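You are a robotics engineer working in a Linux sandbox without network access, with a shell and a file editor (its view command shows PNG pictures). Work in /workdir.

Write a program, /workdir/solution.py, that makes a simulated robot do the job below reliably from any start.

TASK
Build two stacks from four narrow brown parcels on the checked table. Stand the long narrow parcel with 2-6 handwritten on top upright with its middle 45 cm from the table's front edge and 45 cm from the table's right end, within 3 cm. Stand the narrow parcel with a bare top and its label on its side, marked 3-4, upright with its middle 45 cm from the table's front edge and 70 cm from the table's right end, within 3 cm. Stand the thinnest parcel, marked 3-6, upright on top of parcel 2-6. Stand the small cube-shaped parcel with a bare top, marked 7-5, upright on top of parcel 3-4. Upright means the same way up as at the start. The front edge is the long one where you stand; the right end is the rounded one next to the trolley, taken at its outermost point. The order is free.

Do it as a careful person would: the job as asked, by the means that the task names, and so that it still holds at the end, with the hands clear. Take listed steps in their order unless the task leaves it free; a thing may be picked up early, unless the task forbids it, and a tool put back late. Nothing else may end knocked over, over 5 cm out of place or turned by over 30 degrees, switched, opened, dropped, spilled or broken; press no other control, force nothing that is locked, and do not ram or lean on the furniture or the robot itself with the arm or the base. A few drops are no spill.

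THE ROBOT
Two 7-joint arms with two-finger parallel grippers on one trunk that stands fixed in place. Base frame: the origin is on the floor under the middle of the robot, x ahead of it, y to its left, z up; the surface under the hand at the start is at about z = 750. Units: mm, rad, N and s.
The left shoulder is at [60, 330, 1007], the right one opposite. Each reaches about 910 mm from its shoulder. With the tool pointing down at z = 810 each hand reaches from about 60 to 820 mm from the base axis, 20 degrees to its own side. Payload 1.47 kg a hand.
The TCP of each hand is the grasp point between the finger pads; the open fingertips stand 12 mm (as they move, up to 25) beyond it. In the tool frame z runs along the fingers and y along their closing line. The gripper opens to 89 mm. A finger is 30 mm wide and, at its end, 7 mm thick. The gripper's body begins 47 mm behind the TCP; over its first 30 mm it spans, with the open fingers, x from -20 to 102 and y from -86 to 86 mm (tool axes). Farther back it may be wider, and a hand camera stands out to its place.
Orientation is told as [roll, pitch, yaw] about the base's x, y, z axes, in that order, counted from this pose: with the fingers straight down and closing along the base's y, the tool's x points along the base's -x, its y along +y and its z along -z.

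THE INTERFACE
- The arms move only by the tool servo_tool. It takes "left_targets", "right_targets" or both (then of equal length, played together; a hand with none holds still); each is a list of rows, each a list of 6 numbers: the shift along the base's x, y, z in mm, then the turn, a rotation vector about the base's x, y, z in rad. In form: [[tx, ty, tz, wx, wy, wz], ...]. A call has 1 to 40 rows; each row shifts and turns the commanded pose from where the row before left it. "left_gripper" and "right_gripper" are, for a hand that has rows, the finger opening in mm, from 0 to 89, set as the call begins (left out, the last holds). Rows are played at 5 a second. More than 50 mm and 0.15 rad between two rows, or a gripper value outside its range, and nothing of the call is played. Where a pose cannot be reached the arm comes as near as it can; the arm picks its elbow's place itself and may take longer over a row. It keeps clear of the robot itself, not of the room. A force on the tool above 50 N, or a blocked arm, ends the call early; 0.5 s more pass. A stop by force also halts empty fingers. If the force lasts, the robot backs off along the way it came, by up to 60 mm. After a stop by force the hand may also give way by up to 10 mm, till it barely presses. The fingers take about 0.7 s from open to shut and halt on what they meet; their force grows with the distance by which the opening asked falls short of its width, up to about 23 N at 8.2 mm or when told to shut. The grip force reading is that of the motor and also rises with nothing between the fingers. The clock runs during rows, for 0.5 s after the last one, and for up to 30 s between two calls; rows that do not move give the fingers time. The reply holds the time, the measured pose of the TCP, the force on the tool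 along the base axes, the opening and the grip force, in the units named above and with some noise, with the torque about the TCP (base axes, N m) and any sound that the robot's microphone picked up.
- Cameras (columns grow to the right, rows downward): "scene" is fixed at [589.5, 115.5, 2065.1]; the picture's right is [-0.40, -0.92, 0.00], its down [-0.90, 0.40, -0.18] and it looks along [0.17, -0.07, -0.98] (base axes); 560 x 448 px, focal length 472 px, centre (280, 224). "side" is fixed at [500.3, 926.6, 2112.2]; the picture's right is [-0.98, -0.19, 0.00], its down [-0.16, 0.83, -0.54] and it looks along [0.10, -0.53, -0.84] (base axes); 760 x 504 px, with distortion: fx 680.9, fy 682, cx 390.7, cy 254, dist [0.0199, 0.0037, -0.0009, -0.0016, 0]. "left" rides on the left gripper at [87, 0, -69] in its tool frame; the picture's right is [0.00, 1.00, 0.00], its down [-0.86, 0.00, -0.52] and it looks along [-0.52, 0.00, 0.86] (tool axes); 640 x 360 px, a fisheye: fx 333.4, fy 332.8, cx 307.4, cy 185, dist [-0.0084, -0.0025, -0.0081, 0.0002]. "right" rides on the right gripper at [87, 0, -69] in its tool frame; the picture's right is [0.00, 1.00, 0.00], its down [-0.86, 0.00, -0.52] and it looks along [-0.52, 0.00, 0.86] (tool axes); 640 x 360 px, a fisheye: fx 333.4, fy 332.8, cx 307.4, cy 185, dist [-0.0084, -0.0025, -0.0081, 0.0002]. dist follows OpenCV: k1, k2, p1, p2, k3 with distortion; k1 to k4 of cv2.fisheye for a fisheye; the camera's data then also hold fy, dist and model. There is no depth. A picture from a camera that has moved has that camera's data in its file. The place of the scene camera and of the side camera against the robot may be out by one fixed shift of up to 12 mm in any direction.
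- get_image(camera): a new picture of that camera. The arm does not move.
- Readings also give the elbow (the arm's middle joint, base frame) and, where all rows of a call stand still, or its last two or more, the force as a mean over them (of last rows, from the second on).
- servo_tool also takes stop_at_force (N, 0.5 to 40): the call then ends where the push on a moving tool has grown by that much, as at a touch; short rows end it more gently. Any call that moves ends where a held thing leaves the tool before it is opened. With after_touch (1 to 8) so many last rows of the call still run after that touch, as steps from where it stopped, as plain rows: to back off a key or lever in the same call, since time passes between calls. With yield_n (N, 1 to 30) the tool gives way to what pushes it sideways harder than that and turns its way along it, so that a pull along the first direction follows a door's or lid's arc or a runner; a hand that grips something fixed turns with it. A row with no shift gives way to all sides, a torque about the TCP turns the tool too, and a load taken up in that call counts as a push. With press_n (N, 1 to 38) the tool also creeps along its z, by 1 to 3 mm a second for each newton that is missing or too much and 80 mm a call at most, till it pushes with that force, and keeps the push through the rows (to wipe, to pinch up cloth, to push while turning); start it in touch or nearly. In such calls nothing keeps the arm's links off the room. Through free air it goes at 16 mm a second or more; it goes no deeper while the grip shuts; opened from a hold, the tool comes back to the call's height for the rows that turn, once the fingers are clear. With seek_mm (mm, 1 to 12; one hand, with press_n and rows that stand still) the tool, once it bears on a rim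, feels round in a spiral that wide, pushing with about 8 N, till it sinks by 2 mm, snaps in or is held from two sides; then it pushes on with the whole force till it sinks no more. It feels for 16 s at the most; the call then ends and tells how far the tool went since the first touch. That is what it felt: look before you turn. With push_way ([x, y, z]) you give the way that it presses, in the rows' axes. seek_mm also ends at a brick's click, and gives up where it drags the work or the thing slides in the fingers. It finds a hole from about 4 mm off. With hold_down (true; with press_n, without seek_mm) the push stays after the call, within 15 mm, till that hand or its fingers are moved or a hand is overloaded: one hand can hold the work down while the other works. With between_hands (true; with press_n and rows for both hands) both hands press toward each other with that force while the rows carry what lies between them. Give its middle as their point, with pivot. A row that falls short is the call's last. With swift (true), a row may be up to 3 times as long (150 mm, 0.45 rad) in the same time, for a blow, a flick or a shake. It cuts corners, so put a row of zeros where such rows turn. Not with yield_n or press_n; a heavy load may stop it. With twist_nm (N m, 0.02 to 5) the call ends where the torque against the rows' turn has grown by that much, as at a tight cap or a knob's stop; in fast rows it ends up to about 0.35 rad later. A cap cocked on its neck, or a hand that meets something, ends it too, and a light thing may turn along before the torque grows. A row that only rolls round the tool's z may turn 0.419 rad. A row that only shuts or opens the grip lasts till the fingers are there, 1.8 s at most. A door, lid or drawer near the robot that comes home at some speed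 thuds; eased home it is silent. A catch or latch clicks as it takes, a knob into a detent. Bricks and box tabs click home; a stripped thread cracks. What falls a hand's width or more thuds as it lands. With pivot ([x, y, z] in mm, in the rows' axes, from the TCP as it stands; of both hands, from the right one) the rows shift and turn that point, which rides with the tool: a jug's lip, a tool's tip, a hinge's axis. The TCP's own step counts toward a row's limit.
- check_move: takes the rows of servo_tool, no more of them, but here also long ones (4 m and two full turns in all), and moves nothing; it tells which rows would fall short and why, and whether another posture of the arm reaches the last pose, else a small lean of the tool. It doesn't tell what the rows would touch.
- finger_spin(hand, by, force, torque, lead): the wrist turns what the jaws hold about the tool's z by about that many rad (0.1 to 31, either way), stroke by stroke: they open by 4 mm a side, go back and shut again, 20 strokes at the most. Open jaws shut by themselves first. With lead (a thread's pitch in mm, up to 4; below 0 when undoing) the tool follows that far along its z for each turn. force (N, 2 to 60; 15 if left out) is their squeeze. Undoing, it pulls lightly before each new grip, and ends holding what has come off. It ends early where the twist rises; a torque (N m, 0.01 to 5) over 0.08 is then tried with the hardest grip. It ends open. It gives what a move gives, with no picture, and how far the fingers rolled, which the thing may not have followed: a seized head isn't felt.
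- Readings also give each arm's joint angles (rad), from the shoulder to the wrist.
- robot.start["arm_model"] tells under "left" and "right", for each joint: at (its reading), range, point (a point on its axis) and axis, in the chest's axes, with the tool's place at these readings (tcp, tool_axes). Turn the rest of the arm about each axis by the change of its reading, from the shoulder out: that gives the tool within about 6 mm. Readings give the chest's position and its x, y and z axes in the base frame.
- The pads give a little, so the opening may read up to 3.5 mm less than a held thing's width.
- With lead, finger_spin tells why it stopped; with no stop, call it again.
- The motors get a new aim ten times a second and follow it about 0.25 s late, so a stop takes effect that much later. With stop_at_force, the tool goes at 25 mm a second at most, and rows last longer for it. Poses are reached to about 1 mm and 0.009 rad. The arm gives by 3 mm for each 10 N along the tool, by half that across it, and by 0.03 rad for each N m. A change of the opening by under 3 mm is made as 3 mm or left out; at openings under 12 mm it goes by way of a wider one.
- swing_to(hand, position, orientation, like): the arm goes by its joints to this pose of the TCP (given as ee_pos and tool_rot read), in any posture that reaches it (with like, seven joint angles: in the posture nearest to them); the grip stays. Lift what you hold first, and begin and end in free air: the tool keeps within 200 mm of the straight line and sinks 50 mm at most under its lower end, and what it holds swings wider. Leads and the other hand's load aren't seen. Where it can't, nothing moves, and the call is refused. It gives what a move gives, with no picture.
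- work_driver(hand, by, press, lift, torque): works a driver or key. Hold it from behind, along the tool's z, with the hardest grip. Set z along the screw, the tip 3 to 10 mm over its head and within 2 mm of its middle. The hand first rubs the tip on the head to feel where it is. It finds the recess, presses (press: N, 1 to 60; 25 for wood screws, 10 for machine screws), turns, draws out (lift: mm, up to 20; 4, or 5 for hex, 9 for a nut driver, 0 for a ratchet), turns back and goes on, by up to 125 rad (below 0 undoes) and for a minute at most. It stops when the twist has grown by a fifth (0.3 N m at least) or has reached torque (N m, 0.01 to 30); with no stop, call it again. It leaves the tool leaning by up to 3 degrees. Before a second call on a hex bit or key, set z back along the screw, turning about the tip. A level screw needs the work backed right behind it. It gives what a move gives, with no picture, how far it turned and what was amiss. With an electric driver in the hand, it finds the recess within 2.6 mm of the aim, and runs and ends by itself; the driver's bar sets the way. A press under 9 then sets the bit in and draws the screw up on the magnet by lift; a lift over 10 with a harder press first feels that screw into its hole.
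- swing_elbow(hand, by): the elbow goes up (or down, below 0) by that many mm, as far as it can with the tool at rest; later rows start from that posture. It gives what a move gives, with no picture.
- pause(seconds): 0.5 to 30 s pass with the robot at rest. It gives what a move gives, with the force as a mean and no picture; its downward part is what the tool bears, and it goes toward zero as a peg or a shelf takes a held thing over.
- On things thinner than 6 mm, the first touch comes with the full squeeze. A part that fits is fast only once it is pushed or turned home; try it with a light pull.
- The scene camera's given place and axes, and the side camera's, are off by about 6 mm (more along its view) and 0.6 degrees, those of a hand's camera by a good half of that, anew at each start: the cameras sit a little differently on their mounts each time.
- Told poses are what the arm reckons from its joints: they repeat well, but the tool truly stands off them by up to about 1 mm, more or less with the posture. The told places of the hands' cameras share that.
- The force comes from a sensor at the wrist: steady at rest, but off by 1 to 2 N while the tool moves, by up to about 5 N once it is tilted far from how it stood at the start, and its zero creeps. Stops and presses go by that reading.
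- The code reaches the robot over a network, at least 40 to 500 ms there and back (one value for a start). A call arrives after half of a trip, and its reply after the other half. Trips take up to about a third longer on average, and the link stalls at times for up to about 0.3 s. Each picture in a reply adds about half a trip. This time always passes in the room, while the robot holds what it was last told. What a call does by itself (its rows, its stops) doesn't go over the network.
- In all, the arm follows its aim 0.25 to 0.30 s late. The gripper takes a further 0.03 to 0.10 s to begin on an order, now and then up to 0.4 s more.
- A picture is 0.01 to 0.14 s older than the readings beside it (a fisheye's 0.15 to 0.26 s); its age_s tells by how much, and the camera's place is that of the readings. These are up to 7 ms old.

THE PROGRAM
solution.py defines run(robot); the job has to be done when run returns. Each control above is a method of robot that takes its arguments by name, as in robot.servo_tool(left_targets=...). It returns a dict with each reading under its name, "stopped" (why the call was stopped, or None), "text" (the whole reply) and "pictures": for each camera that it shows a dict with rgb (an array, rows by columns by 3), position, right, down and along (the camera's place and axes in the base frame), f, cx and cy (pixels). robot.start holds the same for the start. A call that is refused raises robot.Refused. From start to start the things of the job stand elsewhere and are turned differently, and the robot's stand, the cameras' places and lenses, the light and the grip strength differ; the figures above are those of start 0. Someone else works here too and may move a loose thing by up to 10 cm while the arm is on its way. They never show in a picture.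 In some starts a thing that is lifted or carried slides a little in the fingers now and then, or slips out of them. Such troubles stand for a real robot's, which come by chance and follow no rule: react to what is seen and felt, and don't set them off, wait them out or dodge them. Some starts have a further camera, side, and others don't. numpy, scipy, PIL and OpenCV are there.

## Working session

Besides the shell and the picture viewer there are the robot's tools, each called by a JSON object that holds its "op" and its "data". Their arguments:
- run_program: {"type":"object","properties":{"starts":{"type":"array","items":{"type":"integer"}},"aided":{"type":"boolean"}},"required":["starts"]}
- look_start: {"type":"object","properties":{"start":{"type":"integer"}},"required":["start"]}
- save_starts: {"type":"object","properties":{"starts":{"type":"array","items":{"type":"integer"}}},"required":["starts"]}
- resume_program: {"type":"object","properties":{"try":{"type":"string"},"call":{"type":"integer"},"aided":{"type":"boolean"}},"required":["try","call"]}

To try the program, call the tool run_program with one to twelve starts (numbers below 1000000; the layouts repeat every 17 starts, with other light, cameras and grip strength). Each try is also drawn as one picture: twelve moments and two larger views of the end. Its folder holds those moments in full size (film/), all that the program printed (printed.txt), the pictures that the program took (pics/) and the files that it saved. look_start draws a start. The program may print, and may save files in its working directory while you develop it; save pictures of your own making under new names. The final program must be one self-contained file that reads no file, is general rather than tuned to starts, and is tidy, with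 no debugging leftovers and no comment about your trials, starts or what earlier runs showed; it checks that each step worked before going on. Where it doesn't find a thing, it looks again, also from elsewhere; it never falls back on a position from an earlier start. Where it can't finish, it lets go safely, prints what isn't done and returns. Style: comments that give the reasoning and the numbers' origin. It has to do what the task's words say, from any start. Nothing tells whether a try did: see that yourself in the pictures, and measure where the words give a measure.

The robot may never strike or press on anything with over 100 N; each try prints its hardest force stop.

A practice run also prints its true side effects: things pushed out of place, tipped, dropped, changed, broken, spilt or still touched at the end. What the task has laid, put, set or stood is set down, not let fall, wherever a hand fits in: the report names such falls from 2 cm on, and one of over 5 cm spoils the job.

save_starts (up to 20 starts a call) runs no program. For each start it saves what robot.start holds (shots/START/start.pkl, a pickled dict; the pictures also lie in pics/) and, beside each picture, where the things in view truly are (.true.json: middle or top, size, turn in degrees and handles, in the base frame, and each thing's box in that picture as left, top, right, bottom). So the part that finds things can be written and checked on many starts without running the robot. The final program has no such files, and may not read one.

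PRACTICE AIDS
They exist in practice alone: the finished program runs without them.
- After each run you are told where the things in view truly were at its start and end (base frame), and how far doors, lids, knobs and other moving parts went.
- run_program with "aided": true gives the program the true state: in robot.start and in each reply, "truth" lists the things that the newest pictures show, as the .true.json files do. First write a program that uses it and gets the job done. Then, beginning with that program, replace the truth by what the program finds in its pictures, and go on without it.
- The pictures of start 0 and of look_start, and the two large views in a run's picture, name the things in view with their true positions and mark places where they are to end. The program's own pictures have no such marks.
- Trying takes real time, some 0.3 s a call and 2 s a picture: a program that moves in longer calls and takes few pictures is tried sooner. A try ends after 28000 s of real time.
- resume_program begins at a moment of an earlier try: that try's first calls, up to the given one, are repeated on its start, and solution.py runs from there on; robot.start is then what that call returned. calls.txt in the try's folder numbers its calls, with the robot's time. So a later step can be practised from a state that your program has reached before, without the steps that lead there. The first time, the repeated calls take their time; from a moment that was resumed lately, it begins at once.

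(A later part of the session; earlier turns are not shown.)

```bash
cd /workdir && sed -n 200,680p solution.py
```

```text
    x, y = np.meshgrid(np.arange(*xs, step), np.arange(*ys, step), indexing="ij")
    return np.stack([x, y, np.full(x.shape, TABLE_Z)], -1).astype(float)


# Cells of 5 mm over as much of the table as the hands can reach, and a little more.
CELL = 5
GRID = table_grid(CELL, (250, 1100), (-700, 750))
# Straight ahead of the robot there is mostly cloth.
AHEAD = table_grid(CELL, (450, 950), (-350, 450)).reshape(-1, 3)


@dataclass(frozen=True)
class Shot:
    """A hand camera's picture with the state of that hand."""
    picture: dict
    tcp: np.ndarray
    axes: np.ndarray
    opening: float

    def from_tool(self, points):
        return points @ self.axes.T + self.tcp


class Camera:
    """OpenCV's fisheye model.  The told place is corrected by `shift` and then by `tilt`, a
    rotation vector through the TCP; both are in the camera's own axes."""

    def __init__(self, shot, shift=np.zeros(3), tilt=np.zeros(3)):
        picture = shot.picture
        axes = np.array([picture[key] for key in ("right", "down", "along")], float)
        turn = Rotation.from_rotvec(tilt @ axes)
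        self.axes = turn.apply(axes)
        self.position = shot.tcp + turn.apply(picture["position"] + shift @ axes - shot.tcp)
        self.focal = np.array([picture["f"], picture["fy"]])
        self.centre = np.array([picture["cx"], picture["cy"]])
        self.bend = np.r_[picture["dist"][::-1], 1]

    def project(self, points):
        q = (points - self.position) @ self.axes.T
        r = np.hypot(q[..., 0], q[..., 1]) + 1e-9
        angle = np.arctan2(r, q[..., 2])
        # The polynomial only holds within the picture, up to about 1.3 rad.
        radius = angle * np.polyval(self.bend, np.minimum(angle, 1.3) ** 2)
        return q[..., :2] * (radius / r)[..., None] * self.focal + self.centre


def camera_shift(shots):
    """Find how a camera sits on its mount from the outline of its own open fingers.

    The widest parcel leaves only 4 mm on each side between the fingers, which is about as
    much as the camera's told place is off.  Over several pictures only the fingers stay dark.
    """
    light = np.max([shot.picture["rgb"].max(2) for shot in shots], 0).astype(np.float32)
    shot = shots[-1]
    camera = Camera(shot)
    # A finger is 30 mm wide and 7 mm thick; its rounded tip shows 10.5 mm beyond the TCP.
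    finger = np.array([[15, 8.5, -20], [15, 7, 10.5], [15, 0, 10.5], [-15, 0, 10.5], [-15, 0, -15]])
    points, ahead = [], []
    for side in (-1, 1):
        corners = shot.from_tool((finger + [0, shot.opening / 2, 0]) * [1, side, 1])[::side]
        for a, b, count in zip(corners, corners[1:], (12, 4, 12, 12)[::side]):
            points.append(a + np.linspace(0.15, 0.85, count)[:, None] * (b - a))
            ahead.append(points[-1] + 0.01 * (b - a))
    points, ahead = np.concatenate(points), np.concatenate(ahead)
    tangent = camera.project(ahead) - camera.project(points)
    outward = tangent[:, ::-1] * [-1, 1] / np.linalg.norm(tangent, axis=1, keepdims=True)
    black = np.median(sample(light, camera.project(points) - 10 * outward))
    lit = ramp(light, 1.1 * black, 3 * black)

    shift = np.zeros(3)
    for blur in (6, 3, 1.5):
        soft = cv2.GaussianBlur(lit, (0, 0), blur / 1.5)

        def contrast(shifts):
            pixels = camera.project(points - (shifts @ camera.axes)[:, None])
            return (sample(soft, pixels + blur * outward) - sample(soft, pixels - blur * outward)).mean(1)

        shift, _ = climb(contrast, shift, [blur / 3] * 3, 2)
    return shift


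def cloth_white(shots):
    """The colour of the cloth's white checks in this camera and this light."""
    colours = np.concatenate([sample(cv2.GaussianBlur(shot.picture["rgb"].astype(np.float32), (0, 0), 1),
                                     Camera(shot).project(AHEAD)) for shot in shots])
    colours = colours[colours.min(1) > 0] + 4
    colours = colours[colours.min(1) > np.median(colours.min(1))]
    # The white checks are a quarter of the cloth: the least green half of its brighter half.
    paleness = colours[:, 0] * colours[:, 2] / colours[:, 1] ** 2
    low, high = np.percentile(paleness, [72, 88])
    return np.median(colours[(paleness >= low) & (paleness <= high)], 0)


class View(Camera):
    """A picture sorted into green cloth, blue, cardboard and labels; white checks are none of them."""

    def __init__(self, shot, white, *mount):
        super().__init__(shot, *mount)
        smooth = cv2.GaussianBlur(shot.picture["rgb"].astype(np.float32), (0, 0), 0.8)
        colour = np.log((smooth + 4) / white)
        # Log ratios to green don't change with shade.  As (red, blue), the green checks have
        # (-0.3 to -1, -0.2), cardboard (0.2, -0.5), tape (0.05, -0.8), stains (0, -0.35).
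        red, blue = colour[..., 0] - colour[..., 1], colour[..., 2] - colour[..., 1]
        self.green = ramp(red, -0.04, -0.16)
        self.card = ramp(red - 0.25 * blue, 0.10, 0.22)
        self.blue = ramp(blue, 0.15, 0.30)
        self.backdrop = np.maximum(self.green, self.blue)
        # Where the fingers and their knuckles are not in the way.
        self.clear = np.ones(red.shape, np.float32)
        for side in (-1, 1):
            for half, middle in (([17, 8, 35], [0, 6.5, -21]), ([21, 20, 14], [0, 18, -32])):
                part = (CORNERS * half + middle + [0, shot.opening / 2, 0]) * [1, side, 1]
                self.paint(self.clear, shot.from_tool(part), 0)
        # White checks are 1.3 times as bright as the green ones near them, a label about twice.
        cloth, light = self.green * self.clear, smooth[..., 1]
        nearby = (cv2.blur(light * cloth, (121, 121)) + 0.01 * white[1]) / (cv2.blur(cloth, (121, 121)) + 0.01)
        self.parcel = np.maximum(self.card, ramp(light / nearby, 1.45, 1.75) * (1 - self.backdrop))
        self.soft = {blur: cv2.GaussianBlur(self.parcel - self.backdrop, (0, 0), blur / 2) for blur in (10, 5, 3)}
        # Tape and print, without the grain and the shadows.
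        grey = np.log(smooth.mean(2) + 4)
        self.pattern = cv2.GaussianBlur(grey, (0, 0), 3) - cv2.GaussianBlur(grey, (0, 0), 15)

    def paint(self, mask, points, value):
        return cv2.fillConvexPoly(mask, cv2.convexHull(self.project(points).round().astype(np.int32)), value)

    def clear_of(self, boxes):
        mask = self.clear.copy()
        for box in boxes:
            self.paint(mask, box.points(WIREFRAME), 0)
        return mask

    def masks_for(self, box, others):
        """Where a box's inside can be told, and where its background: not where other boxes show."""
        def far(box):
            return np.linalg.norm(box.points([0, 0, 0]) - self.position)

        outside = self.clear_of(others)
        inside = self.paint(outside.copy(), box.points(WIREFRAME), 1)
        return inside * self.clear_of([other for other in others if far(other) < far(box)]), outside

    def read(self, image, points, mask=None):
        """An image's values where these points show; NaN where they are hidden."""
        pixels = self.project(points)
        seen = sample(self.clear if mask is None else mask, pixels) > 0.99
        return np.where(seen, sample(image, pixels), np.nan)

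    def outline(self, size, poses, blur, masks):
        """For boxes at many (x, y, z, yaw): the contrast summed along the outline, the length
        of the outline where the masks let it be told, and its whole length in the picture."""
        half = np.array(size) / 2
        turn = turn_z(poses[:, 3])
        middle = poses[:, :3] + [0, 0, half[2]]
        rays = EDGE_POINTS * half - np.einsum("ni,nij->nj", self.position - middle, turn)[:, None]
        # An edge belongs to the outline where just one of its two faces is turned to the camera.
        facing = np.einsum("nki,kfi->nkf", rays, EDGE_FACES) < 0
        n, k = np.nonzero(facing[..., 0] != facing[..., 1])
        outward = np.cross(rays[n, k], EDGE_ALONG[k])
        across, far = np.linalg.norm(outward, axis=1), np.linalg.norm(rays[n, k], axis=1)
        outward *= (np.sign((outward * EDGE_POINTS[k]).sum(1)) / across * blur * far / self.focal[0])[:, None]
        local = EDGE_POINTS[k] * half + np.array([-outward, outward])
        pixels = self.project(np.einsum("nij,snj->sni", turn[n], local) + middle[n])
        length = (EDGE_ALONG[k] @ half) * across / far ** 2
        told = length * np.minimum(*map(sample, masks, pixels))
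        whole = length * sample(self.clear, pixels).min(0)
        inside, outside = sample(self.soft[blur], pixels)
        return [np.bincount(n, values, len(poses)) for values in (told * (inside - outside), told, whole)]


def camera_tilt(shots, white, shift):
    """Find how a camera is turned on its mount: the checks have to lie alike in all its pictures.

    A tilt of 0.01 rad moves the table's edge by 4 mm, and the other way once the hand has turned round.
    """
    views = [View(shot, white, shift) for shot in shots]
    # Things that stand on the cloth are left out, and so is what no two views have in common.
    flat = [v.clear * cv2.erode(1 - np.maximum(v.card, v.blue).round(), np.ones((15, 15))) for v in views]
    shown = np.array([np.isfinite(view.read(view.green, AHEAD, mask)) for view, mask in zip(views, flat)])
    cells, shown = AHEAD[shown.sum(0) > 1], shown[:, shown.sum(0) > 1]
    checks = [cv2.GaussianBlur(view.green, (0, 0), 2) for view in views]

    def likeness(tilt):
        seen = [sample(image, Camera(shot, shift, tilt).project(cells)) for shot, image in zip(shots, checks)]
        return -np.var(seen, 0, where=shown).mean()

    return climb(lambda tilts: list(map(likeness, tilts)), np.zeros(3), [0.004] * 3, 2)[0]


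def outline_fit(size, poses, views, masks, blur):
    """Mean contrast across the outlines: about 1.3 for a parcel on the cloth, 0 for nothing.

    Masked parts count as none in the first mean, so that a search gains nothing by moving an
    edge onto them; the second mean leaves them out.  The 0.2 discounts very short outlines.
    """
    contrast, told, whole = np.sum([v.outline(size, poses, blur, m) for v, m in zip(views, masks)], 0)
    return contrast / (whole + 0.2), contrast / (told + 0.2)


def share(colour, points, views):
    """How much of these points shows in a colour, such as "green", over all views."""
    values = np.concatenate([view.read(getattr(view, colour), points) for view in views])
    return np.nansum(values) / max(np.isfinite(values).sum(), 1)


def refine(box, views, others=(), free=(1, 1, 0, 1)):
    """Move a box until its outline lies on the parcel's, leaving out what overlaps `others`.

    `free` says what may change: its place along its length and across it, its height, its yaw.
    """
    masks = [view.masks_for(box, others) for view in views]
    start, change, axes = np.array([box.x, box.y, box.z, box.yaw]), np.zeros(4), np.eye(4)
    axes[:3, :3] = turn_z(box.yaw).T
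    for blur, halvings in ((10, 1), (5, 1), (3, 2)):
        steps = np.array([1, 1, 1, 0.015]) * free * blur / 2
        change, _ = climb(lambda changes: outline_fit(box.size, start + changes @ axes, views, masks, blur)[0],
                          change, steps, halvings)
    pose = start + change @ axes
    contrast = outline_fit(box.size, pose[None], views, masks, 3)[1][0]
    # No cloth shows through a real parcel; a quarter of it undoes a good contrast.
    box = Box(box.size, *pose)
    return replace(box, fit=contrast - 4 * share("green", box.points(0.75 * WIREFRAME), views))


def search(box, shifts, view, others, free):
    """Refine a box from whichever of these shifts, in its own axes, fits best."""
    poses = np.c_[shifts @ turn_z(box.yaw).T + [box.x, box.y, box.z], np.full(len(shifts), box.yaw)]
    fits, _ = outline_fit(box.size, poses, [view], [view.masks_for(box, others)], 10)
    return refine(Box(box.size, *poses[np.argmax(fits)]), [view], others, free)


def find_standing(box, view, others):
    """Fit a parcel near a box.  Its sides fit all along its length, so its end is searched for."""
    shifts = [(along, across, 0) for along in range(-60, 61, 3) for across in range(-9, 10, 3)]
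    return search(box, np.array(shifts), view, others, (1, 1, 0, 1))


def find_hanging(box, view, others):
    """Fit a held parcel that may have slid down; the lower it hangs, the narrower it looks."""
    return search(box, np.outer(range(-4, 46), [0, 0, -1]), view, others, (1, 0, 1, 0))


def hangs_as_before(view, first_view, box):
    """Whether a held parcel's top looks as it did in the first view, where it stood at `box`.

    At rest in the fingers its pattern correlates by 0.6 or more; a slide of 20 mm leaves under 0.3.
    """
    points = box.points(TOP_FACE)
    then, now = first_view.read(first_view.pattern, points), sample(view.pattern, first_view.project(points))
    shown = np.isfinite(then)
    return np.corrcoef(then[shown], now[shown])[0, 1] > 0.55


def footprints(views, z, height):
    """Cells of GRID over which no view sees cloth at any level from z up to that height."""
    solid = np.full(GRID.shape[:2], np.nan, np.float32)
    for view, level in itertools.product(views, (8, height / 2, height - 8)):
        solid = np.fmin(solid, 1 - view.read(view.backdrop, GRID + [0, 0, z + level - TABLE_Z]))
    return np.nan_to_num(solid, nan=0.4)


def candidates(views, size, z, allowed, count):
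    """The likeliest places for a box of this size that stands at height z, each refined."""
    solid = footprints(views, z, size[2])
    span = int(np.hypot(*size[:2]) / 2 / CELL) + 5
    cells = np.stack(np.meshgrid(*[np.arange(-span, span + 1) * CELL] * 2, indexing="ij"), -1)
    yaws = np.radians(np.arange(0, 180, 7.5))
    scores = []
    for yaw in yaws:
        # A footprint is solid inside, with cloth in a ring around it.
        beyond = (np.abs(cells @ turn_z(yaw)[:2, :2]) - np.array(size[:2]) / 2).max(-1)
        inside, ring = ramp(beyond, 0, -CELL), ramp(beyond, 0, CELL) * (beyond < 18)
        scores.append(cv2.filter2D(solid, -1, inside / inside.sum() - ring / ring.sum()))
    best, turn = np.where(allowed, np.max(scores, 0), 0), np.argmax(scores, 0)
    found = []
    # A free-standing parcel scores up to 1; a third of that lets in crowded ones too.
    while len(found) < count and best.max() > 0.35:
        cell = np.unravel_index(np.argmax(best), best.shape)
        # The footprint is too coarse to tell the length of a nearly square parcel from its width.
        turns = (0, np.pi / 2) if size[0] < 1.3 * size[1] else (0,)
        boxes = [refine(Box(size, *GRID[cell][:2], z, yaws[turn[cell]] + by), views) for by in turns]
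        found.append(max(boxes, key=lambda box: box.fit))
        best[np.linalg.norm(GRID - GRID[cell], axis=-1) < 70] = 0
    return found


def find_parcels(views, table, last_seen):
    """The parcels that stand upright on the table or on their base, by name."""
    # The front part of the table, as far back as the stacks; the stock stands behind it.
    front = table.holds(GRID[..., :2], 20) & (table.to_local(GRID[..., :2])[..., 0] < FROM_FRONT + 100)
    on_table = {name: candidates(views, size, TABLE_Z, front, 4) for name, size in SIZES.items()}
    for name, box in last_seen.items():
        if box.z == TABLE_Z:
            on_table[name].append(refine(box, views, [b for other, b in last_seen.items() if other != name]))

    def is_likely(name, box):
        """The size tells the four apart; a top that is mostly label, or bare, confirms it."""
        top = box.points(TOP_FACE * [0.75, 0.75, 1])
        return box.fit > GOOD_FIT and (share("card", top, views) < 0.5) == (name in LABEL_ON_TOP)

    def explanations(load, base):
        """A base and its load may each stand on the table or be missing, or they are stacked."""
        singles = [[{}] + [{name: box} for box in on_table[name] if is_likely(name, box)] for name in (load, base)]
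        yield from ({**one, **other} for one, other in itertools.product(*singles))
        for below in sorted(on_table[base], key=lambda box: -box.fit)[:3]:
            over = np.linalg.norm(GRID[..., :2] - below.xy, axis=-1) < 60
            for rider in candidates(views, SIZES[load], below.top, over, 1):
                rider = refine(rider, views, [below])
                if is_likely(load, rider):
                    yield {base: refine(below, views, [rider]), load: rider}

    # The whole that fits best, of those in which no two boxes overlap by more than their errors.
    pairs = [explanations(load, base) for load, base in STANDS_ON.items()]
    wholes = [{**one, **other} for one, other in itertools.product(*pairs)]
    wholes.sort(key=lambda whole: -sum(box.fit for box in whole.values()))
    found = next(whole for whole in wholes
                 if all(a.gap(b) > -8 for a, b in itertools.combinations(whole.values(), 2)))
    for name in found:
        found[name] = refine(found[name], views, [box for other, box in found.items() if other != name])
    return {name: box for name, box in found.items() if box.fit > GOOD_FIT}


def find_clutter(views, table, parcels):
    """Points that are taken up by things other than the parcels of the job.

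    A column of cells is taken up from the table to where some view sees cloth through it.
    """
    masks = [view.clear_of([replace(box, size=tuple(np.add(box.size, 12))) for box in parcels]) for view in views]
    standing = table.holds(GRID[..., :2], 35)
    points = [[[0, 0, -1000]]]
    for level in range(20, 200, 20):
        cells = GRID + [0, 0, level]
        cloth = np.array([v.read(v.green * (1 - v.blue), cells, m) for v, m in zip(views, masks)])
        colour = np.array([v.read(v.card + v.blue, cells, m) for v, m in zip(views, masks)])
        standing &= (np.isfinite(cloth).sum(0) >= 2) & ~(cloth > 0.5).any(0)
        solid = (standing & (colour > 0.5).any(0)).astype(np.uint8)
        points.append(cells[cv2.morphologyEx(solid, cv2.MORPH_OPEN, np.ones((3, 3), np.uint8)) > 0])
    return np.concatenate(points)


def cloth_edge(views, curve, inward, starts, steps):
    """Fit curve(parameters) to where the green cloth ends; the cloth lies towards `inward`."""
    def contrast(rows, band):
        depths = np.linspace(0.15, 1, 6)[:, None] * band * inward
        line = np.array([curve(*row) for row in rows])[:, :, None]
        step = np.array([v.read(v.green, line + depths) - v.read(v.green, line - depths) for v in views])
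        return np.nansum(step, (0, 2, 3)) / (np.isfinite(step).sum((0, 2, 3)) + 60)

    # The first band is two checks wide, so that the checks' own borders cancel.
    best = starts[np.argmax(contrast(starts, 70))]
    for band in (40, 15, 6):
        best, fit = climb(lambda rows: contrast(rows, band), best, np.array(steps) * band / 4, 2)
    return best, fit


def find_table(views):
    """Measure the front edge and the right end, seen from above so that the skirt is hidden."""
    ys = np.arange(-300, 450, 10.0)
    (front, slope), front_fit = cloth_edge(
        views, lambda x, slope: np.c_[x + slope * ys, ys, np.full(ys.shape, TABLE_Z)], np.array([1, 0, 0]),
        np.array([(x, 0) for x in range(200, 600, 10)]), (1, 0.003))
    # Near its outermost point the round end is a parabola; its radius is about a metre.
    # Seen from the robot's left it lies too flat to be measured.
    xs = front + np.arange(200, 700, 8.0)
    near = [view for view in views if view.position[1] < 0]
    (end, middle, _), end_fit = cloth_edge(
        near, lambda y, x, bend: np.c_[xs, y + bend * (xs - x) ** 2, np.full(xs.shape, TABLE_Z)],
        np.array([0, 1, 0]), np.array([(y, front + 490, 5e-4) for y in range(-800, -300, 10)]), (1, 4, 1e-5))
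    # Three quarters of the cloth are green, so a real edge gives far more than this.
    if min(front_fit, end_fit) < 0.2:
        return None
    yaw = -np.arctan(slope)
    back = turn_z(yaw)[:2, 0]
    outermost = np.array([middle, end])
    return Table(outermost - back * ((outermost - [front, 0]) @ back), yaw)


# ----------------------------------------------------------------------------- moving
#
# A pose is (x, y, z, heading, lean).  The fingers lean from straight down towards the
# heading and close across it; the camera is on the side they lean to.

def tool_axes(poses):
    c, s = np.cos(poses[..., 4]), np.sin(poses[..., 4])
    m = np.zeros(c.shape + (3, 3))
    m[..., 0, 0], m[..., 0, 2], m[..., 1, 1], m[..., 2, 0], m[..., 2, 2] = c, s, -1, s, -c
    return turn_z(poses[..., 3]) @ m


def in_reach(hand, poses):
    """Whether the arm is neither stretched nor folded up at these poses.

    By the arm model the wrist lies 247 mm behind the TCP and 76 mm off the tool's axis,
    and upper arm and forearm together are 653 mm long; 10 mm of that are kept in hand.
    """
    ahead = tool_axes(poses)[..., 2]
    arm = poses[..., :3] - 247 * ahead - SHOULDERS[hand]
    span = np.hypot((arm * ahead).sum(-1), np.linalg.norm(np.cross(arm, ahead), axis=-1) - 76)
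    return (span > 215) & (span < 643)


def raised(pose, by):
    return pose + [0, 0, by, 0, 0]


def above(hand, pose, z):
    """The pose raised to z, and drawn back against its heading as far as the reach demands."""
    high = np.r_[pose[:2], max(z, pose[2]), pose[3:]]
    back = high - np.outer(range(0, 300, 10), [np.cos(pose[3]), np.sin(pose[3]), 0, 0, 0])
    return back[np.argmax(in_reach(hand, back))]


def mirrored(hand, pose):
    """A pose of the left hand, for either hand."""
    return np.array(pose) * [1, SIDE[hand], 1, SIDE[hand], 1]


def travel(a, b):
    """The way between two poses in mm; a radian counts as 250, so 35 mm keep to a row's 0.15 rad."""
    return max(np.linalg.norm(b[:3] - a[:3]), 250 * np.linalg.norm(b[3:] - a[3:]), 1e-6)


def between(a, b, step):
    """Poses after a, up to b, that are at most `step` apart."""
    return np.linspace(a, b, int(np.ceil(travel(a, b) / step)) + 1)[1:]


def track(poses, step):
    return np.vstack([poses[:1]] + [between(a, b, step) for a, b in zip(poses, poses[1:])])


def hand_points(opening):
    """Points on the outside of the fingers, the knuckles and the body, in the tool's frame."""
    finger = [(x, opening / 2 + y, z) for x in (-16, 0, 16)
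              for y, z in ((8, 13), (10, -10), (17, -29), (30, -42))]
    # The body's given outline at 47 mm behind the TCP, and its back, which widens from there on.
    profile = (-20, -47), (20, -47), (60, -47), (102, -47), (-30, -77), (-45, -120), (-45, -160)
    body = [(x, y, z) for x, z in profile for y in (0, 22, 43, 65, 86)]
    half = np.array(finger + body, float)
    return np.vstack([half, half * [1, -1, 1]])


class Trouble(Exception):
    """A step didn't work as planned; the message says what was seen or felt."""


class Arms:
    """Turns poses into servo rows and keeps the latest readings."""

    def __init__(self, robot):
        self.robot = robot
        self.reply = robot.start
        # Rows count from the commanded pose, which the readings only follow to about 1 mm.
        self.aim = {hand: self.frame(hand) for hand in SIDE}

    def frame(self, hand):
        turn = Rotation.from_euler("xyz", self.reply[hand + "_tool_rot"]).as_matrix()
        return np.array(self.reply[hand + "_ee_pos"], float), turn @ TOOL_AT_ZERO

    def pose(self, hand):
        tcp, axes = self.aim[hand]
        # The last joint's stop lies towards the robot, a little to the hand's own side.
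        middle = -0.35 * SIDE[hand]
        heading = middle + wrap(np.arctan2(axes[0, 1], -axes[1, 1]) - middle)
        return np.r_[tcp, heading, np.arctan2(axes[2, 0], -axes[2, 2])]

    def opening(self, hand):
        return self.reply[hand + "_width"]

    def paths(self, routes, step):
        """Equally long lists of poses, at most `step` mm apart, along each hand's route."""
        paths = {hand: track([self.pose(hand)] + list(route), step)[1:] for hand, route in routes.items()}
        # A last row at rest lets the arm settle: a picture is up to 0.26 s old.
        length = max(map(len, paths.values())) + 1
        return {hand: np.pad(path, ((0, length - len(path)), (0, 0)), "edge") for hand, path in paths.items()}

    def rows(self, paths):
        targets = {}
        for hand, poses in paths.items():
            tcp, axes = self.aim[hand]
            places, turns = np.vstack([tcp, poses[:, :3]]), np.concatenate([[axes], tool_axes(poses)])
            spins = Rotation.from_matrix(turns[1:] @ turns[:-1].transpose(0, 2, 1)).as_rotvec()
            targets[hand + "_targets"] = np.hstack([np.diff(places, axis=0), spins]).tolist()
```

```bash
cd /workdir && sed -n 680,1160p solution.py
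```

```text
            targets[hand + "_targets"] = np.hstack([np.diff(places, axis=0), spins]).tolist()
        return targets

    def play(self, paths, **options):
        """Play equally long lists of poses, one for each hand; say why it stopped, if it did."""
        for first in range(0, len(next(iter(paths.values()))), 40):
            parts = {hand: path[first:first + 40] for hand, path in paths.items()}
            try:
                self.reply = self.robot.servo_tool(**self.rows(parts), **options)
            except self.robot.Refused as refusal:
                raise Trouble(refusal) from None
            for hand, part in parts.items():
                self.aim[hand] = self.frame(hand) if self.reply["stopped"] else (part[-1, :3], tool_axes(part[-1]))
            if self.reply["stopped"]:
                return self.reply["stopped"]
        return None

    def go(self, routes, step=35, **options):
        """Move hands through their poses in free air, `step` mm a row."""
        stopped = self.play(self.paths(routes, step), **options)
        if stopped:
            raise Trouble(stopped)
        # Poses are reached to 1 mm, and a parcel's weight adds 1 mm; 8 mm off is something else.
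        short = [hand for hand in routes if np.linalg.norm(self.frame(hand)[0] - self.aim[hand][0]) > 8]
        if short:
            self.aim.update({hand: self.frame(hand) for hand in short})
            raise Trouble(f"the {' and the '.join(short)} hand didn't reach its pose")

    def untwist(self, hand):
        """At the first lookout, put the elbow back over the shoulder.

        Whenever the upper arm passes the vertical, its first and third joint wind against each
        other.  That adds up from reach to reach, until the first joint meets its stop.
        """
        if abs(self.reply[hand + "_joint angles"][2]) > 0.2:
            with suppress(self.robot.Refused):
                self.reply = self.robot.swing_to(hand=hand, position=self.reply[hand + "_ee_pos"],
                                                 orientation=self.reply[hand + "_tool_rot"], like=UNTWISTED)
                self.aim[hand] = self.frame(hand)

    def feel(self, hand, pose):
        """Move slowly to a pose; say whether something was touched on the way.

        4 N is more than any of the parcels weighs, and than the sensor's error in motion.
        """
        return self.play({hand: between(self.pose(hand), pose, 5)}, stop_at_force=4) is not None

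    def grip(self, hand, opening):
        self.play({hand: np.array([self.pose(hand)] * 3)}, **{hand + "_gripper": opening})

    def can_go(self, routes):
        try:
            return "short" not in self.robot.check_move(**self.rows(self.paths(routes, 150)))["text"]
        except self.robot.Refused:
            return False

    def shot(self, hand, reply):
        return Shot(reply["pictures"][hand], *self.frame(hand), self.opening(hand))

    def shoot(self, hand):
        return self.shot(hand, self.robot.get_image(camera=hand))


# --------------------------------------------------------------------------- planning

@dataclass(frozen=True)
class Grasp:
    """A hold across a parcel's width, with the TCP `depth` below its top and `ahead` of its middle."""
    hand: str
    lean: float
    depth: float
    opening: float
    ahead: float

    @property
    def lift(self):
        """Held by one end, a parcel would tip in the fingers, so it only skims the table."""
        return 4.0 if self.ahead else LIFT

    def pose(self, box):
        box = box.shifted(self.ahead, 0)
        return np.array([box.x, box.y, box.top - self.depth, box.yaw, self.lean])

    def hover(self, box):
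        return raised(self.pose(box), self.depth + HOVER)

    def held(self, size, pose):
        return Box(size, pose[0], pose[1], pose[2] + self.depth - size[2], pose[3]).shifted(-self.ahead, 0)


@dataclass(frozen=True)
class Move:
    """One parcel's way from `box` to `target`; each leg is a list of the hand's poses."""
    name: str
    grasp: Grasp
    box: Box
    legs: list
    target: Box


@dataclass(frozen=True)
class Scene:
    """What stands where, and the moves that are possible from there."""
    table: Table
    clutter: cKDTree
    parcels: dict

    def with_parcel(self, name, box):
        return replace(self, parcels={**self.parcels, name: box})

    def others(self, name):
        return [box for other, box in self.parcels.items() if other != name]

    def goal(self, name):
        if name in STANDS_ON:
            base = self.parcels[STANDS_ON[name]]
            return Box(SIZES[name], base.x, base.y, base.top, wrap(base.yaw, np.pi))
        place = self.table.to_base([FROM_FRONT - TO_MID_SKIRT, FROM_RIGHT_END[name]])
        return Box(SIZES[name], *place, TABLE_Z, self.table.yaw)

    def is_due(self, name):
        """Whether a parcel's place is ready for it: a load has to wait for its base."""
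        return name in self.parcels and (name not in STANDS_ON or self.is_done(STANDS_ON[name]))

    def is_done(self, name):
        if not self.is_due(name):
            return False
        box, goal = self.parcels[name], self.goal(name)
        return box.z == goal.z and box.offset(goal) < (CENTRED if name in STANDS_ON else PLACED)

    def clearance(self, name, grasp, poses, loaded):
        """The least distance, up to 50 mm, from the hand and any load in it to other things."""
        size = SIZES[name]
        hand = hand_points(size[1] + BULGE if loaded else grasp.opening)
        points = np.einsum("nij,kj->nki", tool_axes(poses), hand)
        if loaded:
            underside = grasp.held(size, np.zeros(5)).points(WIREFRAME[WIREFRAME[:, 2] == -1])
            points = np.hstack([points, np.einsum("nij,kj->nki", turn_z(poses[:, 3]), underside)])
        points = (points + poses[:, None, :3]).reshape(-1, 3)
        to_clutter = self.clutter.query(points, distance_upper_bound=50)[0].min()
        return min([50, to_clutter] + [box.distance(points).min() - BULGE / 2 for box in self.others(name)])

    def grasps(self, name, target, ahead=0):
        """Grasps that reach the parcel and the target and touch nothing else, best first.

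        Each comes with the parcel's box, whose yaw is then the hand's heading.
        """
        box = self.parcels[name]
        openings = sorted({OPEN} | {min(OPEN, box.size[1] + BULGE + play) for play in (12, 6)}, reverse=True)
        for hand in sorted(SIDE, key=lambda hand: -SIDE[hand] * (box.y + target.y)):
            outward = np.arctan2(*(box.xy - SHOULDERS[hand][:2])[::-1])
            turn = wrap(box.yaw - outward, np.pi)
            # Up to 2 rad to either side of straight outward, the wrist is well off its stops.
            headings = [outward + by for by in (turn, turn - np.pi * np.sign(turn)) if abs(by) < 2]
            for heading, lean in itertools.product(headings, LEANS):
                start = replace(box, yaw=heading)
                # The body's lower edge, 47 mm behind the TCP and 20 mm off the axis, stays 5 mm over the top.
                deepest = Grasp(hand, lean, 47 * np.cos(lean) - 20 * np.sin(lean) - 5, OPEN, ahead)
                ends = [deepest.pose(start), deepest.pose(target)]
                if not in_reach(hand, np.array(ends + [deepest.hover(start), raised(ends[1], LIFT + 15)])).all():
                    continue
                for depth, opening in itertools.product(np.arange(deepest.depth, 10, -4), openings):
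                    grasp = Grasp(hand, lean, depth, opening, ahead)
                    if self.clearance(name, grasp, np.array([grasp.pose(start), grasp.pose(target)]), False) > 3:
                        yield grasp, start
                        break

    def level_way(self, name, grasp, start, end):
        """The shortest way on one level, with a corner if need be, that keeps off other things.

        It keeps 25 mm off, well over a survey's error, or as far as its two ends do.
        """
        wanted = min(25, self.clearance(name, grasp, np.array([start, end]), True) - 1)
        ways = [[start, end]]
        for angle, length in itertools.product(start[3] + np.radians(range(0, 360, 30)), range(50, 351, 50)):
            corner = start + [length * np.cos(angle), length * np.sin(angle), 0, 0, 0]
            ways += [[start, corner, end], [start, corner, np.r_[corner[:3], end[3:]], end]]
        for way in sorted(ways, key=lambda way: sum(map(travel, way, way[1:]))):
            poses = track(way, 15)
            if (wanted > 0 and in_reach(grasp.hand, poses).all() and self.table.holds(poses[:, :2], 50).all()
                    and self.clearance(name, grasp, poses, True) >= wanted):
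                return way[1:]
        return None

    def legs(self, name, grasp, box, target):
        """The carry from the lifted parcel to over the target, or None.

        A parcel travels low, where a slip does no harm.  A load climbs only beside its base,
        with 40 mm around it: room for the fingers to take it up again should it fall.
        """
        start, end = raised(grasp.pose(box), LIFT), raised(grasp.pose(target), LIFT)
        if target.z <= box.z:
            way = self.level_way(name, grasp, start, np.r_[end[:2], start[2], end[3:]])
            if way:
                return [way]
        else:
            across = turn_z(target.yaw)[:, 1]
            for side in sorted((1, -1), key=lambda side: -side * (start[:3] - end[:3]) @ across):
                for apart in range(90, 191, 10):
                    beside = np.r_[end[:3] + side * apart * across, end[3:]]
                    foot = np.r_[beside[:2], start[2], end[3:]]
                    if self.clearance(name, grasp, track([foot, beside], 15), True) > 40:
                        way = in_reach(grasp.hand, beside) and self.level_way(name, grasp, start, foot)
                        if way and self.clearance(name, grasp, track([beside, end], 15), True) > 15:
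                            return [way, [beside], [end]]
                        break
        # With no way round, it goes over the other things, nearly as high as over the table.
        for height in range(40, 281, 40):
            way = [raised(start, height), np.r_[end[:2], start[2] + height, end[3:]]]
            poses = track(way, 15)
            if (way[1][2] >= end[2] and in_reach(grasp.hand, poses).all()
                    and self.clearance(name, grasp, poses, True) > 22):
                return [way[:1], way[1:]]
        return None

    def moves(self, name, target):
        """Ways to bring a parcel to a target, best first."""
        if all(target.gap(box) > 5 for box in self.others(name) if box.top > target.z):
            for grasp, box in itertools.islice(self.grasps(name, target), 10):
                legs = self.legs(name, grasp, box, target)
                if legs:
                    yield Move(name, grasp, box, legs, target)

    def moves_aside(self, name):
        """Moves to the nearest free places, with 70 mm around them for the open fingers' knuckles."""
        box = self.parcels[name]
        keep_off = self.others(name) + [self.goal(base) for base in FROM_RIGHT_END]
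        spots = [Box(box.size, *self.table.to_base(local), TABLE_Z, self.table.yaw)
                 for local in itertools.product(range(140, 421, 40), range(200, 901, 50))]
        free = (spot for spot in sorted(spots, key=box.offset)
                if spot.offset(box) > 30 and all(spot.gap(other) > 70 for other in keep_off)
                and self.clutter.query(spot.points(WIREFRAME))[0].min() > 70)
        for spot in itertools.islice(free, 3):
            yield from self.moves(name, spot)

    def moves_apart(self, name):
        """Slides of 60 mm off a neighbour that leaves no room for a finger, held by an end that stands out."""
        box = replace(self.parcels[name], yaw=wrap(self.parcels[name].yaw, np.pi))

        def room(place):
            """The gap around the parcel, up to the 30 mm that are ample for an open finger."""
            to_clutter = self.clutter.query(place.points(WIREFRAME))[0].min()
            return min([30, to_clutter] + [place.gap(other) for other in self.others(name)])

        # From 20 mm on an ordinary grasp fits in.
        if box.z > TABLE_Z or room(box) > 20:
            return
        for angle in np.radians([90, -90, 135, -135, 45, -45]):
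            way = [box.shifted(by * np.cos(angle), by * np.sin(angle)) for by in range(0, 61, 10)]
            rooms, target = list(map(room, way)), way[-1]
            if rooms != sorted(rooms) or rooms[-1] < 30 or not self.table.holds(target.xy, 60):
                continue
            # As near to the middle as the fingers fit in; at the very end half of each still bears.
            for ahead, end in itertools.product(np.arange(box.size[0] / 2, 10, -8)[::-1], (-1, 1)):
                for grasp, start in self.grasps(name, target, end * ahead):
                    if np.isclose(start.yaw, target.yaw):
                        yield Move(name, grasp, start, [[raised(grasp.pose(target), grasp.lift)]], target)

    def futures(self, detours, can_do=lambda move: True, last=None):
        """The scenes that can be reached with so many moves aside, each with the first move to it."""
        bare = [name for name, box in self.parcels.items()
                if not any(other.z == box.top and other.offset(box) < 80 for other in self.others(name))]
        options = [(self.moves(name, self.goal(name)), detours) for name in SIZES
                   if name in bare and self.is_due(name) and not self.is_done(name)]
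        options += [(itertools.chain(self.moves_aside(name), self.moves_apart(name)), detours - 1)
                    for name in sorted(bare, key=self.is_done) if detours and name != last]
        for moves, detours_left in options:
            move = next(filter(can_do, moves), None)
            if move:
                after = self.with_parcel(move.name, move.target)
                yield move, after
                yield from ((move, later) for _, later in after.futures(detours_left, last=move.name))

    def next_move(self, can_do):
        """The first move of the sequence that gets the most done with the fewest detours, or None."""
        most = sum(STANDS_ON.get(name, name) in self.parcels for name in self.parcels)
        best, done = None, sum(map(self.is_done, SIZES))
        futures = (future for detours in range(4) for future in itertools.islice(self.futures(detours, can_do), 100))
        for move, scene in futures if done < most else ():
            if sum(map(scene.is_done, SIZES)) > done:
                best, done = move, sum(map(scene.is_done, SIZES))
            if done == most:
                break
        return best


# ------------------------------------------------------------------------------ doing

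class Job:
    """Looks, moves and checks; `scene` holds the latest measurements."""

    def __init__(self, robot):
        self.arms = Arms(robot)
        self.first_shots = {hand: self.arms.shot(hand, robot.start) for hand in SIDE}
        self.calibration = {}
        self.scene = Scene(None, None, {})

    def view(self, hand):
        return View(self.arms.shoot(hand), *self.calibration[hand])

    def survey(self):
        """Find the table and all parcels, looking from further places while one is missing."""
        views, table, parcels = [], self.scene.table, {}
        for lookouts in LOOKOUTS:
            shots = {hand: [] for hand in SIDE}
            for pose in lookouts:
                self.arms.go({hand: self.route(hand, mirrored(hand, pose)) for hand in SIDE},
                             left_gripper=OPEN, right_gripper=OPEN)
                for hand in SIDE:
                    if pose is LOOKOUTS[0][0]:
                        self.arms.untwist(hand)
                    shots[hand].append(self.arms.shoot(hand))
            for hand in SIDE:
                if hand not in self.calibration:
                    every = [self.first_shots[hand]] + shots[hand]
                    white, shift = cloth_white(shots[hand]), camera_shift(every)
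                    self.calibration[hand] = white, shift, camera_tilt(every, white, shift)
                views += [View(shot, *self.calibration[hand]) for shot in shots[hand]]
            table = table or find_table(views)
            if table:
                parcels = find_parcels(views, table, self.scene.parcels)
                if len(parcels) == len(SIZES):
                    break
        if not table:
            raise Trouble("the table's edges don't show")
        # A look from close by stands unless the survey differs by more than its own error, which
        # is up to 7 mm and 0.12 rad for a base that is half hidden under its load.
        for name, box in self.scene.parcels.items():
            if name in parcels and box.offset(parcels[name]) < 7 and box.agrees(parcels[name], 12):
                parcels[name] = box
        self.scene = Scene(table, cKDTree(find_clutter(views, table, parcels.values())), parcels)

    def look_at(self, view, name, expected, hiding=()):
        """Measure a parcel from close by; it has to be in its place within twice a survey's error."""
        seen = find_standing(expected, view, hiding or self.scene.others(name))
        if seen.fit < (PARTIAL_FIT if hiding else GOOD_FIT) or not seen.agrees(expected, 15):
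            raise Trouble(f"parcel {name} isn't where it was expected")
        return seen

    def route(self, hand, pose):
        """The way of an empty hand: up, over everything on the table, and down."""
        return [above(hand, self.arms.pose(hand), TRANSIT_Z), above(hand, pose, TRANSIT_Z), pose]

    def approach(self, move):
        """Routes that bring one hand over the parcel and the other out of its way."""
        aims = {hand: mirrored(hand, PARKED) for hand in SIDE}
        aims[move.grasp.hand] = move.grasp.hover(move.box)
        return {hand: self.route(hand, aim) for hand, aim in aims.items()}

    def can_do(self, move):
        """Ask the robot whether its arms can follow a move."""
        routes, grasp, grip = self.approach(move), move.grasp, move.grasp.pose(move.box)
        routes[grasp.hand] += [grip, raised(grip, grasp.lift), *sum(move.legs, []), grasp.pose(move.target)]
        return self.arms.can_go(routes)

    def holds(self, move):
        """The opening tells; 6 mm cover the pads' give and a parcel's uneven sides."""
        return abs(self.arms.opening(move.grasp.hand) - move.box.size[1] - BULGE / 2) < 6

    def take(self, move):
        """Aim from just above the parcel until two looks agree, then feel down and grip."""
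        name, grasp, box, hand, arms = move.name, move.grasp, move.box, move.grasp.hand, self.arms
        arms.go(self.approach(move))
        for _ in range(4):
            aimed, box = box, self.look_at(self.view(hand), name, box)
            # 3 mm are less than the play beside the widest parcel.
            if box.agrees(aimed, 3):
                break
            arms.go({hand: [grasp.hover(box)]}, 10)
        else:
            raise Trouble(f"parcel {name} doesn't keep still")
        # If a finger meets an edge, try again to either side, in steps smaller than the fingers' play.
        for across in (0, 2.5, -2.5, 5, -5):
            grip = grasp.pose(box.shifted(0, across))
            # The fingertips reach up to 25 mm beyond the TCP.
            arms.go({hand: [raised(grip, grasp.depth + 32)]}, 10, **{hand + "_gripper": grasp.opening})
            if not arms.feel(hand, grip) or arms.pose(hand)[2] < grip[2] + 5:
                break
        else:
            raise Trouble(f"the fingers touched something on their way down to parcel {name}")
        arms.grip(hand, 0)
        # The carried parcel is compared with how it looks now, which cancels the camera's errors.
        view = self.view(hand)
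        gripped = refine(box, [view], self.scene.others(name), free=(0, 1, 1, 1))
        if not self.holds(move) or gripped.fit < PARTIAL_FIT:
            arms.grip(hand, grasp.opening)
            raise Trouble(f"parcel {name} isn't squarely between the fingers")
        return view, gripped

    def carry(self, move, first_view, gripped, stops):
        """Lift the parcel and carry it for as long as it hangs well; note where each leg begins."""
        name, hand, arms = move.name, move.grasp.hand, self.arms
        start, slide = arms.pose(hand), 0.0
        legs = [[raised(start, move.grasp.lift)]] + move.legs
        for number, leg in enumerate(legs, 1):
            stops.append(arms.pose(hand))
            arms.go({hand: [raised(pose, slide) for pose in leg]}, 20)
            if not self.holds(move):
                raise Trouble(f"parcel {name} has slipped out")
            if number == len(legs):
                return
            view = self.view(hand)
            seen = expected = gripped.carried(start, arms.pose(hand))
            if not hangs_as_before(view, first_view, gripped):
                seen = find_hanging(expected, view, self.scene.others(name))
            slide = max(0.0, expected.z - seen.z)
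            # A small slide is made up for by carrying higher; after a deep one only the tips hold it.
            if seen.fit < PARTIAL_FIT or slide > move.grasp.depth * 2 / 3:
                print(f"Parcel {name} has slid in the fingers; setting it down for a new grip")
                return
            # Before crossing over the base, see that it is still there; it shows from within 200 mm.
            if number == len(legs) - 1 and move.target.z > TABLE_Z and seen.offset(move.target) < 200:
                self.look_at(view, STANDS_ON[name], self.scene.parcels[STANDS_ON[name]], [seen])

    def set_down(self, move):
        """Lower the held parcel until what is under it bears it, and let go."""
        grasp, hand, arms = move.grasp, move.grasp.hand, self.arms
        box = grasp.held(move.box.size, arms.pose(hand))
        under = [other.top for other in self.scene.others(move.name) if other.offset(box) < other.size[1] / 2]
        box = replace(box, z=max([TABLE_Z] + under))
        rest = grasp.pose(box)
        # A parcel that hung 50 mm lower than it was gripped would have left the fingers.
        if arms.pose(hand)[2] > rest[2] + 60:
            arms.go({hand: [raised(rest, 50)]}, 15)
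        if not arms.feel(hand, raised(rest, -15)):
            raise Trouble(f"nothing bears parcel {move.name}")
        arms.grip(hand, grasp.opening)
        return box

    def make(self, move):
        """Take a parcel, carry it, set it down and see where it stands."""
        hand, arms, stops = move.grasp.hand, self.arms, []
        view, gripped = self.take(move)
        try:
            self.carry(move, view, gripped, stops)
            box = self.set_down(move)
        except Trouble:
            # Never open in the air: go back to where the last leg began, and down from there.
            if self.holds(move):
                with suppress(Trouble):
                    arms.go({hand: [raised(arms.pose(hand), 15), stops[-1]]}, 15)
                with suppress(Trouble):
                    self.set_down(move)
            arms.grip(hand, move.grasp.opening)
            raise
        # From 90 mm over its top the fingers are well clear of the parcel and hide little of it.
        arms.go({hand: [above(hand, arms.pose(hand), box.top + 90)]}, 20)
        if move.grasp.opening < OPEN:
            arms.grip(hand, OPEN)
        self.scene = self.scene.with_parcel(move.name, self.look_at(self.view(hand), move.name, box))

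    def run(self):
        """Make one move after the other; look everything over first, after any trouble, and last."""
        in_doubt, moved = True, False
        # An undisturbed job takes six rounds; the others are for new grips and detours.
        for _ in range(30):
            try:
                if in_doubt:
                    self.survey()
                    in_doubt = moved = False
                move = self.scene.next_move(self.can_do)
                if move:
                    moved = True
                    self.make(move)
                elif moved:
                    in_doubt = True
                else:
                    break
            except Trouble as trouble:
                print(f"Looking again: {trouble}")
                in_doubt = True
        try:
            self.arms.go({hand: self.route(hand, mirrored(hand, PARKED)) for hand in SIDE})
        except Trouble as trouble:
            print(f"The hands aren't parked: {trouble}")
        missing = [name for name in SIZES if in_doubt or not self.scene.is_done(name)]
        print("Not seen in place: parcel " + ", ".join(missing) if missing else "Both stacks stand in place.")


def run(robot):
    Job(robot).run()
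```

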